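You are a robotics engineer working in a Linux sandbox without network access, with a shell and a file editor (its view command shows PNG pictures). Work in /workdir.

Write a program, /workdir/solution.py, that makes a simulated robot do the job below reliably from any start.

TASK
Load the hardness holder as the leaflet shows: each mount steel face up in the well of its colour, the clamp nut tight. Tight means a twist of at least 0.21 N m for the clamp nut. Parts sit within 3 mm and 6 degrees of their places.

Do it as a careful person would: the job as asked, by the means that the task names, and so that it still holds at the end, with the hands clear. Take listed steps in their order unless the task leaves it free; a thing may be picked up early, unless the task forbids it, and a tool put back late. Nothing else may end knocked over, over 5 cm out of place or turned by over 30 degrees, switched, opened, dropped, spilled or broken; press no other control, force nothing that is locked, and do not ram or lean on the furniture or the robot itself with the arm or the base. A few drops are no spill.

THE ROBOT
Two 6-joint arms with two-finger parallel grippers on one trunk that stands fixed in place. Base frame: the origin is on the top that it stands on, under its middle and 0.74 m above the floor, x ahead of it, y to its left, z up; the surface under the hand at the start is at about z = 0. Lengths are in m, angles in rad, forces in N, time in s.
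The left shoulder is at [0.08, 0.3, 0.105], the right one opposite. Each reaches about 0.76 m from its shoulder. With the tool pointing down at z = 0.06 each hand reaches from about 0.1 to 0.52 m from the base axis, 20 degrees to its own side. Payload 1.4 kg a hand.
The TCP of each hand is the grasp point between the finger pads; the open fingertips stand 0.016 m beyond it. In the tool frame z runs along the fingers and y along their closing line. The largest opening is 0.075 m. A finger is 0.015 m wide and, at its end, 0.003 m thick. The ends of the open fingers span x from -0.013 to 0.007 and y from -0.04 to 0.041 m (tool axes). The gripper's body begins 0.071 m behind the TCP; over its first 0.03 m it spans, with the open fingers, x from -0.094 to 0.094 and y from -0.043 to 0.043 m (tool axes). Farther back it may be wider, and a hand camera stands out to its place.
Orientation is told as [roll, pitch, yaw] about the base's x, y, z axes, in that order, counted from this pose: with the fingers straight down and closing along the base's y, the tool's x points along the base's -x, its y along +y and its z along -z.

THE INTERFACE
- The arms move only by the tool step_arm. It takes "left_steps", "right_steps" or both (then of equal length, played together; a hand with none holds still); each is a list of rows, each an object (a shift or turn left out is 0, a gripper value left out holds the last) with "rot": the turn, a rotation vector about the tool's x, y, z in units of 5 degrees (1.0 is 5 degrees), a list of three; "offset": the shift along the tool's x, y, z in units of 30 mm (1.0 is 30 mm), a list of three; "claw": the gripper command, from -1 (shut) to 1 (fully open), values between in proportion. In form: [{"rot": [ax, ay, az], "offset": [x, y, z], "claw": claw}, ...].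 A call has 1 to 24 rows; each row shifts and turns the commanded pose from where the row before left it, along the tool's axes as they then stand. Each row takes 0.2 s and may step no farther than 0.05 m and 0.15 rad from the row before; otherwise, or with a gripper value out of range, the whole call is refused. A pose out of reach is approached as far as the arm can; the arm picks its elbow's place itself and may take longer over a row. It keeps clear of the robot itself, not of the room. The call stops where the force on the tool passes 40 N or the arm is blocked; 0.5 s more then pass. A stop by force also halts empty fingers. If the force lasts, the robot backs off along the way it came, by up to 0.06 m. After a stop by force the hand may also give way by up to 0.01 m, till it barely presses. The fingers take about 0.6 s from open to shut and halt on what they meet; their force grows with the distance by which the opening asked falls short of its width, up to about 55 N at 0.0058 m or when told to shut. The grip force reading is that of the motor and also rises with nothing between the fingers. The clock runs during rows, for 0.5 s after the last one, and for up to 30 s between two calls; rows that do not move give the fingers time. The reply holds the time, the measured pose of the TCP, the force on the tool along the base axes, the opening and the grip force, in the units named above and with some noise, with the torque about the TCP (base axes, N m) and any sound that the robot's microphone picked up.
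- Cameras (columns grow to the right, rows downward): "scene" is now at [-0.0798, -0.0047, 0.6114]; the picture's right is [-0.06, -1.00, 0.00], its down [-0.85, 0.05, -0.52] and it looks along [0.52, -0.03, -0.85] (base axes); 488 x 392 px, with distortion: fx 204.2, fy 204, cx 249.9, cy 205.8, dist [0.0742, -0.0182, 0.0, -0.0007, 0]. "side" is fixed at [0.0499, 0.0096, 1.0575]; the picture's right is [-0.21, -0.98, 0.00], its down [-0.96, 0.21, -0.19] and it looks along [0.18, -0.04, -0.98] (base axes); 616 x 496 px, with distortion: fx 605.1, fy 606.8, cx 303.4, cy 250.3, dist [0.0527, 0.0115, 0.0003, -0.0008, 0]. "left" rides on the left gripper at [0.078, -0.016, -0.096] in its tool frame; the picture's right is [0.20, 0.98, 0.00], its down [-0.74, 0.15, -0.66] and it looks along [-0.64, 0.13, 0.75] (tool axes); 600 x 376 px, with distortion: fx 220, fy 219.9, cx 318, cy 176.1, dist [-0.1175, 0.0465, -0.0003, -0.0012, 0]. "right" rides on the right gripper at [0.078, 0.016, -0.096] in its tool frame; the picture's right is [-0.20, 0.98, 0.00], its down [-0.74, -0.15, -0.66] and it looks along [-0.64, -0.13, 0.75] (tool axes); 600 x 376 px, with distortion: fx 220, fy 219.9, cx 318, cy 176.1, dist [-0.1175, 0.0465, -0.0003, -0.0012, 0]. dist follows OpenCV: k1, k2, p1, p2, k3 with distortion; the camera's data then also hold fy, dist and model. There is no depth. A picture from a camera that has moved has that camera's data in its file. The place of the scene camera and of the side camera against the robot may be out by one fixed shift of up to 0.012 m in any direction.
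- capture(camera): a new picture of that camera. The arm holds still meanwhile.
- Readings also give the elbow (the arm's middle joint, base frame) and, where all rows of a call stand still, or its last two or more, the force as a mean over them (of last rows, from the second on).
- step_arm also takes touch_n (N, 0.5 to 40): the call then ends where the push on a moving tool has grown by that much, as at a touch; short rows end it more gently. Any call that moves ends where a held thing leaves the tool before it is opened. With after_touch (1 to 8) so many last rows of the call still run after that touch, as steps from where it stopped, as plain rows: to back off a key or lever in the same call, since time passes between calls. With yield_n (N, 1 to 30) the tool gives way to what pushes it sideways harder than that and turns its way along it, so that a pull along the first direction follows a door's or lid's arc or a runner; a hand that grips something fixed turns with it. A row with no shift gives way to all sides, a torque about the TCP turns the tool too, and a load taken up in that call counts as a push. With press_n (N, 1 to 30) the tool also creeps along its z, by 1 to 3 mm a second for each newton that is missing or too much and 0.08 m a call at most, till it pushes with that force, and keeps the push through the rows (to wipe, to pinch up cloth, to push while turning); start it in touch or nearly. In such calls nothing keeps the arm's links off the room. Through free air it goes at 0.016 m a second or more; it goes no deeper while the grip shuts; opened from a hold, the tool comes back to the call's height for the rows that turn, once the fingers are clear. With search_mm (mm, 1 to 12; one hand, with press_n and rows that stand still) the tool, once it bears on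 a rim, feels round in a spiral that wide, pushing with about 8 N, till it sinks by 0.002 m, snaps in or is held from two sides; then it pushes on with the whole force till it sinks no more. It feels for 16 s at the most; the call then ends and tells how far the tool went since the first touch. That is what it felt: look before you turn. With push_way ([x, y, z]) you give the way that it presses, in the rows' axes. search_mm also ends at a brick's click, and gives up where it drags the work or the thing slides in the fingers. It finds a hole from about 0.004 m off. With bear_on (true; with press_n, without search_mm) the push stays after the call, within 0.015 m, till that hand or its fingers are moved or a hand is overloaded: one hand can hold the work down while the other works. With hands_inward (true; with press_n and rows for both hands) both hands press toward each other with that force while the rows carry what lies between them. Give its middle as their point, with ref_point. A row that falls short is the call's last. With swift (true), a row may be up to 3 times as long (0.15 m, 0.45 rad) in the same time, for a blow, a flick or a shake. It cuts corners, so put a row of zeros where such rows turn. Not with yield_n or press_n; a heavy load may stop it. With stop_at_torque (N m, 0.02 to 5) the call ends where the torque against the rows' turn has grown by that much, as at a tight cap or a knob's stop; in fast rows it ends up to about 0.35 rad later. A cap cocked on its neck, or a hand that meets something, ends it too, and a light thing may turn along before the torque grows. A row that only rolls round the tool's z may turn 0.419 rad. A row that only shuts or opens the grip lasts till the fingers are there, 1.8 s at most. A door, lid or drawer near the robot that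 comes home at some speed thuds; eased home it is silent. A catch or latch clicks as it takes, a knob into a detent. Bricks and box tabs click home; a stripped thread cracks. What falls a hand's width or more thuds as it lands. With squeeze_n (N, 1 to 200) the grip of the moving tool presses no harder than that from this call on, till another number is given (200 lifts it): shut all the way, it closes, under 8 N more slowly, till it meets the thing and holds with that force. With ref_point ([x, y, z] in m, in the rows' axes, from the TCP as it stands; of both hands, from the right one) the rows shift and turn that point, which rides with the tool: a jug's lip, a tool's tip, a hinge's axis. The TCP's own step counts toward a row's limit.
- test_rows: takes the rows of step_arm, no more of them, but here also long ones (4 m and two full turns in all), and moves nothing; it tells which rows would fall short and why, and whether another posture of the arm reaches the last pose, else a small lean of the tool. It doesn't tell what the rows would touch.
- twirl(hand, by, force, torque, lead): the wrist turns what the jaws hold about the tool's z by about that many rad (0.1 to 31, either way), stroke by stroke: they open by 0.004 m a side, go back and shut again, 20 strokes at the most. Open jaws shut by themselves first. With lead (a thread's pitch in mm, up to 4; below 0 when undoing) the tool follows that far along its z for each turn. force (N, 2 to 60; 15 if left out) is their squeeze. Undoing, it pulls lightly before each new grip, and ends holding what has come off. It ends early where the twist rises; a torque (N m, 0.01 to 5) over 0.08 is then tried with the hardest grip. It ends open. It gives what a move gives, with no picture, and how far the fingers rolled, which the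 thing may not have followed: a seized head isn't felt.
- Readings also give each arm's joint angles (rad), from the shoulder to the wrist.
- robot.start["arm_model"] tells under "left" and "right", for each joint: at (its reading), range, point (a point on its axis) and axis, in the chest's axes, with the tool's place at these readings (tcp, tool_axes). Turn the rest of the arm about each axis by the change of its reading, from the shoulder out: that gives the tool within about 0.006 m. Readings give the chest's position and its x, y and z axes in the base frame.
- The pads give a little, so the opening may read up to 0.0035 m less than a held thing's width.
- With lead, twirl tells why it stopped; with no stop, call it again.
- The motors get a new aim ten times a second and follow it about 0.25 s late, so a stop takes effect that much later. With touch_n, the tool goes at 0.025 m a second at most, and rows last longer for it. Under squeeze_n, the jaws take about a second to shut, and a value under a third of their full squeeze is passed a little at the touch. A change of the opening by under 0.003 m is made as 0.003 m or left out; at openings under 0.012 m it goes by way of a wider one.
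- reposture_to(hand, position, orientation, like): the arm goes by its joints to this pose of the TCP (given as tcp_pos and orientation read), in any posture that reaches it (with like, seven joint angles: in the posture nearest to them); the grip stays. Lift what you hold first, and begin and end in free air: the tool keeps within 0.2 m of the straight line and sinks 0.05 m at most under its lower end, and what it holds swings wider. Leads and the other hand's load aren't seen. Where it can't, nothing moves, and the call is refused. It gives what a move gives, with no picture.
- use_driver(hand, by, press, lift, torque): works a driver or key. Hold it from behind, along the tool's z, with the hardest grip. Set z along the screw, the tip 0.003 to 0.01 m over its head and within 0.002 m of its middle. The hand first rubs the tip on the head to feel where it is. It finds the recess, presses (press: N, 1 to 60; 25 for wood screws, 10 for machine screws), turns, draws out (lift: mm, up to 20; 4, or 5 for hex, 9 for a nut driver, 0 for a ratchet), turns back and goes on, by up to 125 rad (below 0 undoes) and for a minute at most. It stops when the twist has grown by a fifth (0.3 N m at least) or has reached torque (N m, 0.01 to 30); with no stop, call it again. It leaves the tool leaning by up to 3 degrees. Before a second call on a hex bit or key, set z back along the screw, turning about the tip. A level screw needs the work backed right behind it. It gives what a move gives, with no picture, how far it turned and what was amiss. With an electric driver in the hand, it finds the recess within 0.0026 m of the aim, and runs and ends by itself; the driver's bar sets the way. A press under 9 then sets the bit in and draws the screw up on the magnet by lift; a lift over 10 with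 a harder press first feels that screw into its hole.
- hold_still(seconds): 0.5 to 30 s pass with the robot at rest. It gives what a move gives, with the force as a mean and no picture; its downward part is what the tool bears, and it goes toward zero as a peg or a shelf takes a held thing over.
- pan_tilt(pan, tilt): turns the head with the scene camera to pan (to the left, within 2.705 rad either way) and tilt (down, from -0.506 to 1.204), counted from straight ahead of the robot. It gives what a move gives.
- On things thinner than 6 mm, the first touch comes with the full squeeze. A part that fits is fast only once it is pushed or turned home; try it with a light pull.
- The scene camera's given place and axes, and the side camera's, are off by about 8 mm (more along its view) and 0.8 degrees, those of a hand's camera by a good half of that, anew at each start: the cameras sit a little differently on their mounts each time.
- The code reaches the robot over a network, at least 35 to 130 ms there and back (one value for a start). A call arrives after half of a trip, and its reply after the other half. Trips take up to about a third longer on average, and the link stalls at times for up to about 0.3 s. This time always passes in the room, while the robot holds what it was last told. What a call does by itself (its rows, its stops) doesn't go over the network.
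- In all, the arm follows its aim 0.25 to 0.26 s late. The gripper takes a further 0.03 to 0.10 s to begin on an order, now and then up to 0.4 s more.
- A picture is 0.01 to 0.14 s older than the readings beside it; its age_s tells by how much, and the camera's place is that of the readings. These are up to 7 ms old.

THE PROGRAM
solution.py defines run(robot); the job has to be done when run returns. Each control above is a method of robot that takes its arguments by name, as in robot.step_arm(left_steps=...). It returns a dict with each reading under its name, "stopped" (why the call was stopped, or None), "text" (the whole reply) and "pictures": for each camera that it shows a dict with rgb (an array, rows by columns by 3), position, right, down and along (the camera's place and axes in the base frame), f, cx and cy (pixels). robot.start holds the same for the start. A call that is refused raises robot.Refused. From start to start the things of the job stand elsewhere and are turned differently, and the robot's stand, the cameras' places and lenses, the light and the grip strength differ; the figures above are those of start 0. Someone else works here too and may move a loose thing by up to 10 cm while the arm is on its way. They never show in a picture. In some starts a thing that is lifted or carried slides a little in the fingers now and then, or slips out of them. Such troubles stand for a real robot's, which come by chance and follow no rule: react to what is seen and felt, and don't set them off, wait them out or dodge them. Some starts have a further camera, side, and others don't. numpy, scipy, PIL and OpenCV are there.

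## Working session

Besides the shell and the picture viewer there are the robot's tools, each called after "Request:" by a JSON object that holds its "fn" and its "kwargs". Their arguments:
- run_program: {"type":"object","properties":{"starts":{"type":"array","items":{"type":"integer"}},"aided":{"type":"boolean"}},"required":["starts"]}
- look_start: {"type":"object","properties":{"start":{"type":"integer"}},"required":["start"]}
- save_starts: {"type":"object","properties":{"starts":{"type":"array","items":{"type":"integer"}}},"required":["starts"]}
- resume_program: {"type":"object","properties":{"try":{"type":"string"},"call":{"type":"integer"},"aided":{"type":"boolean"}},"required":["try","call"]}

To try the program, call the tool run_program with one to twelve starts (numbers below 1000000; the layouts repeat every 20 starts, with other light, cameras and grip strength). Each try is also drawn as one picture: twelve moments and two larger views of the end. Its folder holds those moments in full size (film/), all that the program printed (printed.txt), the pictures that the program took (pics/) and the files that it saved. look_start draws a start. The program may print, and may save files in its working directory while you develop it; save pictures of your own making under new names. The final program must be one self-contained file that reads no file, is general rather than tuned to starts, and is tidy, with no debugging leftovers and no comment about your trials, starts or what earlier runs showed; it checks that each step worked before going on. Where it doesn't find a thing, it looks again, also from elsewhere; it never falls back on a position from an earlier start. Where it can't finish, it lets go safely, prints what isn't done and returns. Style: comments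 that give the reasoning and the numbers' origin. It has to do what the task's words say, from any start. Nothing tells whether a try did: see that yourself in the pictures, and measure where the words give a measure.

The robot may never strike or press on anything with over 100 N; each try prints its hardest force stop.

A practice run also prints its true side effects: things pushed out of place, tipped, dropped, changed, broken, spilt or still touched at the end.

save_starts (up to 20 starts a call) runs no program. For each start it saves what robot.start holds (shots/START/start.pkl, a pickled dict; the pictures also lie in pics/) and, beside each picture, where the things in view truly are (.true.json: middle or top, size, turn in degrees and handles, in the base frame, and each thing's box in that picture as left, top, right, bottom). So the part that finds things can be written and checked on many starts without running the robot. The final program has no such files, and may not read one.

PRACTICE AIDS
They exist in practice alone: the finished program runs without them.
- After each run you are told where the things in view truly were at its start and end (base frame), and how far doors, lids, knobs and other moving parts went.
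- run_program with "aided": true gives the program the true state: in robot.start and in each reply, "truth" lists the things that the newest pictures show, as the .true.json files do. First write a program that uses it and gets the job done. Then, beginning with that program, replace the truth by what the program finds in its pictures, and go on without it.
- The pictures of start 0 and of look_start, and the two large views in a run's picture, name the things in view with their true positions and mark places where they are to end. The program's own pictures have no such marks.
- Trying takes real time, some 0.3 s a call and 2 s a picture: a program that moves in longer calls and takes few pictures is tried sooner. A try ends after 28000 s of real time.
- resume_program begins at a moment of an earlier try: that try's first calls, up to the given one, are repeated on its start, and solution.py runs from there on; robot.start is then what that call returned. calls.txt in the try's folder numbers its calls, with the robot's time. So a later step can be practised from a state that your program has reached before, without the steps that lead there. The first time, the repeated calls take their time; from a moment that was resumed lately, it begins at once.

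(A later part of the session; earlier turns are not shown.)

```bash
cd /workdir && ls runs | tail -12; for r in runs/016_start35 runs/017_start35; do echo $r; ls $r; done; cut -c1-230 runs/016_start35/out.txt | head -50; cut -c1-200 runs/017_start35/out.txt | grep -v '^$' | head -60
```

```text
011_start31
011_start32
011_start33
011_start36
012_start22
012_start24
012_start35
013_start35
014_start35
015_start35
016_start35
017_start35
runs/016_start35
calls.txt
film
film.png
log.pkl
out.txt
pics
printed.txt
solution.py
states.pkl
views.pkl
runs/017_start35
calls.txt
film
film.png
log.pkl
out.txt
pics
printed.txt
solution.py
states.pkl
views.pkl
[  52.1 -167.9] 33
    438 lag [  5.4 -30.3  22.6 -29.9 -15.4  -6.3] F [ 1.1 -4.8  2.3] T [48. 12.  7.] p [-0.7 -1.1 97.1] ([0.28, 0.0, 0.083], -74.0, 0) gap 32.8 49.9
442 STATE 0 [ 0.  -0.2 83.2] 0.78 fix 0.89/278 [ 0.6 -2.3 95.9] ([0.28, 0.0, 0.083], -74.0, 0) clock 515.8
    445 lag [ -7.3  10.1 -21.1   7.2  22.  -39.3] F [-3.9  2.5 -0.4] T [-6. -5.  7.] p [-2.1  0.4 94.5] ([0.28, 0.0, 0.083], -149.0, 0) gap 34.4 10.7
    446 lag [ -6.9 -40.9  25.7 -24.7  15.3 -41.3] F [ 1.2 -2.8  0.8] T [-5. -4.  4.] p [-0.2 -0.1 95.6] ([0.28, 0.0, 0.082], 134.0, 0) gap 34.4 9.6
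    447 lag [  2.8 -37.3  22.3 -14.1  -9.9 -43.7] F [ 3.  -3.2  0.4] T [2. 6. 9.] p [ 2.3 -0.1 95.9] ([0.28, 0.0, 0.082], 64.0, 0) gap 34.0 8.3
451 STATE 1 [ 0.1 -0.2 82.3] 0.78 fix 0.88/279 [-0.3 -0.9 96.2] ([0.28, 0.0, 0.082], 63.0, 0) clock 539.5
    454 lag [ -7.2  10.6 -16.5   5.3  19.3 -43.5] F [-2.8  1.5  0.5] T [6. 0. 6.] p [-1.4  0.1 94.8] ([0.28, 0.0, 0.082], -12.0, 0) gap 34.7 12.6
    455 lag [ -7.6 -40.3  30.  -24.3  19.2 -46.1] F [ 0.9 -2.1  2.8] T [-6. -5.  3.] p [-0.5 -0.7 95.9] ([0.28, 0.0, 0.081], -88.0, 0) gap 34.7 12.0
    456 lag [  7.7 -38.4  27.4 -18.9  12.  -45.8] F [ 0.8 -2.4  1. ] T [-13.   4.   7.] p [ 1.9  0.3 96.2] ([0.28, 0.0, 0.081], -158.0, 0) gap 34.6 12.3
460 STATE 2 [ 0.  -0.2 81.4] 0.78 fix 0.89/279 [-0.  -1.1 96.4] ([0.28, 0.0, 0.081], -159.0, 0) clock 563.1
    463 lag [ -6.5  13.5 -18.1   6.5  19.  -44.3] F [-3.8  3.6 -0.7] T [-1. -4.  8.] p [-1.7 -0.  94.5] ([0.28, 0.0, 0.081], 127.0, 0) gap 35.3 14.3
    464 lag [ -5.9 -37.6  31.7 -25.1  17.  -41. ] F [ 3.  -3.8  2. ] T [ 5. 14.  5.] p [-0.6 -0.7 95.6] ([0.28, 0.0, 0.08], 51.0, 0) gap 35.3 13.9
    465 lag [  5.3 -35.9  30.5 -18.7  -8.3 -46. ] F [ 2.6 -3.2  1.6] T [-5.  5.  6.] p [ 2.   0.1 95.8] ([0.28, 0.0, 0.08], -18.0, 0) gap 35.1 13.6
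469 STATE 3 [ 0.1 -0.2 80.4] 0.76 fix 0.88/275 [-0.4  0.2 93.9] ([0.28, 0.0, 0.08], -19.0, 0) clock 586.8
    472 lag [ -5.6   9.7 -13.3   3.9  14.4 -47.7] F [-2.4  3.7  0.4] T [-2.  4.  5.] p [-1.1 -0.3 93.2] ([0.28, 0.0, 0.08], -92.0, 0) gap 35.5 13.7
    473 lag [ -6.1 -34.5  24.6 -15.9  18.2 -40.6] F [ 1.  -3.4  2.3] T [-7. -6.  6.] p [-0.5 -1.  93.9] ([0.28, 0.0, 0.08], -168.0, 0) gap 35.5 14.1
    474 lag [  8.7 -30.4  18.2  -6.7 -12.2 -48.4] F [ 1.  -2.1  2.3] T [-12.  -1.   5.] p [ 1.2  0.2 93.8] ([0.28, 0.0, 0.079], 123.0, 0) gap 35.5 13.7
478 STATE 4 [ 0.1 -0.2 79.5] 0.74 fix 0.88/273 [-0.2  0.2 93.3] ([0.28, 0.0, 0.079], 122.0, 0) clock 611.2
    481 lag [ -5.2  11.4 -18.    8.4  13.9 -50.1] F [-2.7  2.7  0.6] T [-6.  6.  9.] p [-1.2 -0.3 91.7] ([0.28, 0.0, 0.079], 49.0, 0) gap 35.5 13.0
    482 lag [ -5.6 -35.9  26.3 -16.1  17.8 -49.3] F [ 0.  -3.3  1.7] T [-4.  2.  8.] p [-0.7 -1.5 92.6] ([0.28, 0.0, 0.079], -26.0, 0) gap 35.5 13.1
    483 lag [  8.7 -32.7  21.9 -11.4  -9.9 -48.6] F [ 0.8 -2.8  2.9] T [-4. -5.  6.] p [ 1.   0.2 92.7] ([0.28, 0.0, 0.078], -95.0, 0) gap 35.5 13.9
487 STATE 5 [ 0.  -0.1 78.6] 0.73 fix 0.89/271 [ 0.1  0.4 91.7] ([0.28, 0.0, 0.078], -96.0, 0) clock 635.4
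    490 lag [ -7.5  15.8 -26.3  19.3  14.  -48.4] F [-3.7  2.8  0.1] T [-5.  1.  8.] p [-0.1 -0.3 90.1] ([0.28, 0.0, 0.078], -166.0, 0) gap 34.7 11.2
    491 lag [ -3.1 -38.   28.1  -7.5  22.1 -50. ] F [ 1.8 -5.3  1. ] T [ 8. 11.  6.] p [-0.8 -4.6 91.3] ([0.28, 0.0, 0.078], 128.0, 0) gap 33.1 12.0
    492 lag [ 12.4 -34.5  23.8 -17.1  -1.9 -48.8] F [-0.5 -1.9  1.5] T [-9. -2.  9.] p [-1.6 -0.7 91.7] ([0.28, 0.0, 0.077], 59.0, 0) gap 33.1 11.9
496 STATE 6 [ 0.  -0.1 77.8] 0.74 fix 0.89/272 [-0.1  0.3 91. ] ([0.28, 0.0, 0.077], 58.0, 0) clock 659.1
    499 lag [ -4.7  13.4 -20.4  13.1  12.8 -36.8] F [-3.7  3.8  0.2] T [-2.  4.  9.] p [-0.6 -0.2 89.9] ([0.28, 0.0, 0.077], -22.0, 0) gap 33.1 10.1
    500 lag [ -5.4 -40.3  30.  -17.4  18.2 -48.7] F [ 1.3 -3.5  1.5] T [-4.  6.  7.] p [-0.5 -2.  90.9] ([0.28, 0.0, 0.077], -97.0, 0) gap 33.1 9.9
    501 lag [  9.3 -32.7  20.9 -12.8 -10.8 -42.7] F [-0.1 -3.7  1.4] T [-3. -5.  7.] p [ 0.6  0.3 91.4] ([0.28, 0.0, 0.077], -166.0, 0) gap 33.1 10.6
505 STATE 7 [ 0.1 -0.1 77. ] 0.80 fix 0.89/273 [-1.1  0.8 91.3] ([0.28, 0.0, 0.077], -167.0, 0) clock 683.2
    508 lag [ -5.9  12.7 -14.1   4.1  16.2 -48.4] F [-2.5  3.1 -0.5] T [ 1. -1.  3.] p [-1.2 -0.2 90.7] ([0.28, 0.0, 0.076], 117.0, 0) gap 33.7 7.6
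    509 lag [ -7.  -29.4  22.8 -16.2  19.6 -49.8] F [ 1.5 -2.3  1.5] T [-12.  -5.   4.] p [-0.7 -1.1 91.5] ([0.28, 0.0, 0.076], 38.0, 0) gap 33.1 12.5
    510 lag [  7.9 -28.3  22.2 -14.3 -10.9 -50.1] F [ 0.  -2.4  3.8] T [-3. -8.  7.] p [ 1.3  0.4 91.8] ([0.28, 0.0, 0.076], -31.0, 0) gap 33.1 12.3
514 STATE 8 [ 0.2 -0.  76. ] 0.81 fix 0.88/270 [-0.   0.2 89.6] ([0.28, 0.0, 0.076], -31.0, 0) clock 707.2
    517 lag [ -6.5   9.2 -13.3   5.1  14.2 -50.9] F [-2.6  3.5  0.1] T [-4.  1.  4.] p [-0.7 -0.4 88.6] ([0.28, 0.0, 0.075], -107.0, 0) gap 33.8 8.5
    518 lag [ -4.8 -40.3  32.9 -23.   15.3 -54.7] F [ 2.2 -3.3  1.9] T [2. 5. 4.] p [-0.7 -1.7 89.6] ([0.28, 0.0, 0.075], 176.0, 0) gap 33.7 7.7
    519 lag [  6.6 -36.2  28.8 -19.1  -6.9 -51. ] F [ 0.3 -3.2  0.9] T [-8. -3.  7.] p [ 1.2 -0.1 89.9] ([0.28, 0.0, 0.075], 105.0, 0) gap 33.1 12.9
523 STATE 9 [ 0.3 -0.1 75.1] 0.79 fix 0.89/268 [-1.1  0.3 88.4] ([0.28, 0.0, 0.075], 104.0, 0) clock 731.3
    526 lag [ -7.1  13.9 -19.6   8.5  17.4 -50.6] F [-3.   2.6  0. ] T [5. 6. 7.] p [-1.3 -0.1 87.8] ([0.28, 0.0, 0.074], 28.0, 0) gap 33.8 9.2
    527 lag [ -6.6 -42.8  35.4 -28.2  17.5 -54. ] F [ 1.4 -4.7  1.2] T [ 7. 12.  6.] p [-0.5 -1.4 88.5] ([0.28, 0.0, 0.074], -49.0, 0) gap 33.7 7.3
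    528 lag [  5.9 -43.1  37.3 -30.6  -3.8 -45.2] F [ 0.9 -2.4  1.6] T [-2.  2.  7.] p [ 1.2 -0.2 88.7] ([0.28, 0.0, 0.074], -85.0, 0) gap 34.9 8.1
532 STATE 10 [ 0.1  0.1 74.2] 0.74 fix 0.89/267 [-0.1  0.2 87.6] ([0.28, 0.0, 0.074], -85.0, 0) clock 755.4
stopped in row 14 (left hand): the held thing left the tool; the commanded pose is now the measured one
free 533 lag [ 10.6  20.6 -21.4  18.7 -16.9 -24.2] q5 1753.8 F [-3.2  2.1 -2.5] T [-2. -6.  1.] (0.074, -85.0, 0) gap 49.9 0.2 None []
free 534 lag [  9.8  16.2  -8.4   6.5 -16.8 -27.6] q5 1726.8 F [-3.2  2.1 -0.7] T [ 0. -4.  1.] (0.074, -85.0, 0) gap 49.9 0.1 None []
free 535 lag [  9.1  17.1  17.1 -18.5 -16.8 -25.2] q5 1694.1 F [-0.5  0.7  0.5] T [6. 2. 4.] (0.074, -85.0, 0) gap 49.9 0.1 None []
clock: 760.1
left_tcp_pos: [0.278, -0.0111, 0.0964]
left_orientation: [-0.057, 0.059, 0.869]
left_contact_force: [-0.5, 0.7, 0.5]
left_mean force: [-0.78, 0.43, 0.38]
left_torque: [0.06, 0.02, 0.04]
left_finger_gap: 0.0499
left_grip_force: 0.1
left_joint angles: [0.822, 0.325, 0.0, 1.574, 1.178, 1.518, 1.695]
left_elbow: [0.1312, 0.2243, 0.355]
right_tcp_pos: [0.3209, -0.4464, 0.193]
right_orientation: [-0.009, -0.269, -0.52]
right_contact_force: [-0.5, 0.1, -0.3]
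right_mean force: [0.24, -0.29, 0.09]
right_torque: [-0.01, -0.03, 0.03]
right_finger_gap: 0.043
right_grip_force: 0.1
right_joint angles: [-0.506, 0.058, 0.0, 1.482, 1.335, 1.583, 0.014]
right_elbow: [0.091, -0.317, 0.3689]
left joints allow a turn about the tool's z of: [3.84, -0.349]
chest position: [0.0001, 0.0001, 0.1051]
chest axes: [[1.0, 0.0, 0.0], [0.0, 1.0, 0.0], [0.0, 0.0, 1.0]]
head pan, tilt: [0.007, 0.908]
shut 537 lag [  7.3  17.2  15.  -19.  -12.5 -25.5] q5 1694.3 F [-0.8  0.3  2.9] T [ 4. -6. 15.] (0.074, -85.0, 0) gap 32.9 49.5 None []
turn 538 lag [  6.2  18.8  11.7 -18.1 -10.2 -37.5] q5 1691.2 F [-2.1  1.8  1.2] T [  0. -11.  19.] (0.074, -85.0, 0) gap 32.9 49.2 None []
turn 539 lag [  7.   22.    7.7 -16.6 -11.2 -51.2] q5 1689.8 F [-0.8  1.   0.2] T [17.  1. 19.] (0.074, -85.0, 0) gap 32.9 49.6 None []
turn 540 lag [  6.9  23.4   5.7 -16.3 -10.9 -61.1] q5 1684.6 F [-2.  -0.1  1.4] T [20.  6. 25.] (0.074, -86.0, 0) gap 32.8 49.1 None []
turn 541 lag [  6.1  25.3   2.7 -13.9  -9.2 -61.5] q5 1669.9 F [-2.7  1.   1.1] T [27.  7. 32.] (0.074, -86.0, 0) gap 32.8 48.9 None []
turn 542 lag [  6.1  27.4  -0.1 -11.1  -8.6 -62.7] q5 1656.0 F [-1.2  0.9  1.1] T [30. 16. 32.] (0.074, -87.0, 0) gap 32.8 48.9 None []
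turn 543 lag [  6.7  29.4  -2.8  -9.1 -11.1 -68.3] q5 1646.6 F [-1.8  0.8  1.5] T [26. 20. 33.] (0.074, -88.0, 0) gap 32.8 48.6 None []
turn 544 lag [  5.6  31.   -5.5  -6.9  -9.3 -68.4] q5 1631.6 F [-1.3  0.2  1.9] T [40. 16. 31.] (0.074, -89.0, 0) gap 32.8 49.2 None []
turn 545 lag [  5.4  32.3  -8.   -4.4  -8.6 -71.3] q5 1619.6 F [-2.3  0.   2.2] T [42. 16. 32.] (0.074, -90.0, 0) gap 32.8 48.8 None []
turn 546 lag [  4.6  33.4  -9.7  -2.8  -7.5 -69.6] q5 1603.0 F [-2.6  0.8  2. ] T [42. 11. 38.] (0.074, -91.0, 0) gap 32.8 49.1 None []
turn 547 lag [  5.5  29.9  -5.5  -5.8  -8.1 -63.3] q5 1581.7 F [-2.3  1.7  1.3] T [16.  5. 36.] (0.074, -92.0, 0) gap 32.8 48.7 None []
turn 548 lag [  3.3  32.2  -9.5  -2.1  -5.  -63.4] q5 1567.0 F [-2.3  1.3  1.3] T [18.  5. 41.] (0.074, -93.0, 0) gap 32.8 48.6 None []
turn 549 lag [  4.2  30.   -6.6  -4.8  -5.9 -61.1] q5 1549.8 F [-3.3  2.8  2.2] T [  1. -11.  38.] (0.074, -94.0, 0) gap 32.8 48.4 None []
turn 550 lag [  3.1  29.3  -5.8  -5.8  -5.  -62. ] q5 1535.8 F [-2.5  2.9  1.5] T [15. 11. 37.] (0.074, -94.0, 0) gap 32.8 48.5 None []
turn 551 lag [  3.3  29.1  -6.1  -6.1  -4.1 -63.3] q5 1522.3 F [-5.6  3.7  1.9] T [-13. -16.  44.] (0.074, -95.0, 0) gap 32.8 49.0 None []
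turn 552 lag [  3.5  22.3   1.2 -12.9  -3.3 -60. ] q5 1504.3 F [-5.   3.8  0.5] T [-20. -21.  39.] (0.074, -96.0, 0) gap 32.8 49.1 None []
turn 553 lag [  2.4  25.6  -3.2  -9.3  -2.5 -66.2] q5 1495.7 F [-2.9  0.6  0.5] T [25.  7. 42.] (0.074, -97.0, 0) gap 32.8 49.1 None []
turn 554 lag [  2.7  28.3  -6.9  -6.8  -1.9 -74.6] q5 1489.4 F [-2.4  0.1  2.2] T [25.  1. 39.] (0.074, -97.0, 0) gap 32.8 49.1 None []
turn 555 lag [  2.5  30.6 -10.4  -4.2  -3.1 -78.4] q5 1478.4 F [-2.3  0.1  1.5] T [28.  5. 44.] (0.074, -98.0, 0) gap 32.8 48.8 None []
turn 556 lag [  1.6  28.5  -8.4  -5.4  -1.7 -71.5] q5 1456.9 F [-3.   1.9  1.2] T [25. -2. 47.] (0.074, -99.0, 0) gap 32.8 48.8 None []
turn 557 lag [  1.2  30.2 -10.8  -3.5  -0.8 -76.3] q5 1447.0 F [-2.9  0.8  2.2] T [35.  6. 45.] (0.074, -99.0, 0) gap 32.8 49.0 None []
turn 558 lag [  1.9  29.8 -10.4  -4.3  -1.8 -75.9] q5 1431.9 F [-4.2  1.9  1.4] T [-3. -4. 56.] (0.074, -100.0, 0) gap 32.8 48.8 None []
open 559 lag [ -0.2  18.2  -6.4  -7.2   1.  -24.3] q5 1380.3 F [-2.6  2.2 -0.9] T [-4.  2. -3.] (0.074, -100.0, 0) gap 49.7 0.0 None []
```

```bash
cd /workdir && grep -h "check" runs/012_*/out.txt runs/013*/out.txt | cut -c1-80 | tr '\n' ';'
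```

```text
71   check 0.74 32 [0.1 0.2 0. ];102   check 0.80 32 [-0.2 -0.2 -0.1];136   check 0.78 32 [ 0.2 -0.1  0.1];168   check 0.84 32 [-0.1 -0.5  0.1];200   check 0.61 32 [-0.2 -0.6 -0.1];66   check 0.79 32 [-0.2 -0.  -0. ];99   check 0.79 32 [ 0.1 -0.1  0. ];132   check 0.76 32 [ 0.4  0.2 -0.1];160   check 0.86 30 [-0.1 -0.1  0. ];240   check 0.68 34 [ 0.4  0.6 -0.2];379   check 0.72 28 [-0.4 -0.  -0.1];80   check 0.83 32 [ 0.  -0.5 -0.1];106   check 0.88 32 [ 0.  -0.1  0. ];150   check 0.74 32 [-0.2 -0.4 -0. ];195   check 0.76 32 [ 0.2 -0.3 -0. ];232   check 0.85 34 [-0.1 -0.6 -0.1];259   check 0.92 28 [-0.5 -0.6 -0.1];291   check 0.75 20 [ 0.1  0.1 -0. ];316   check 0.76 20 [-0.3  0.3 -0.1];369   check 0.80 115 [-0.  -0.4  0.2];412   check 0.75 42 [-0.4 -0.6  0.1];
```

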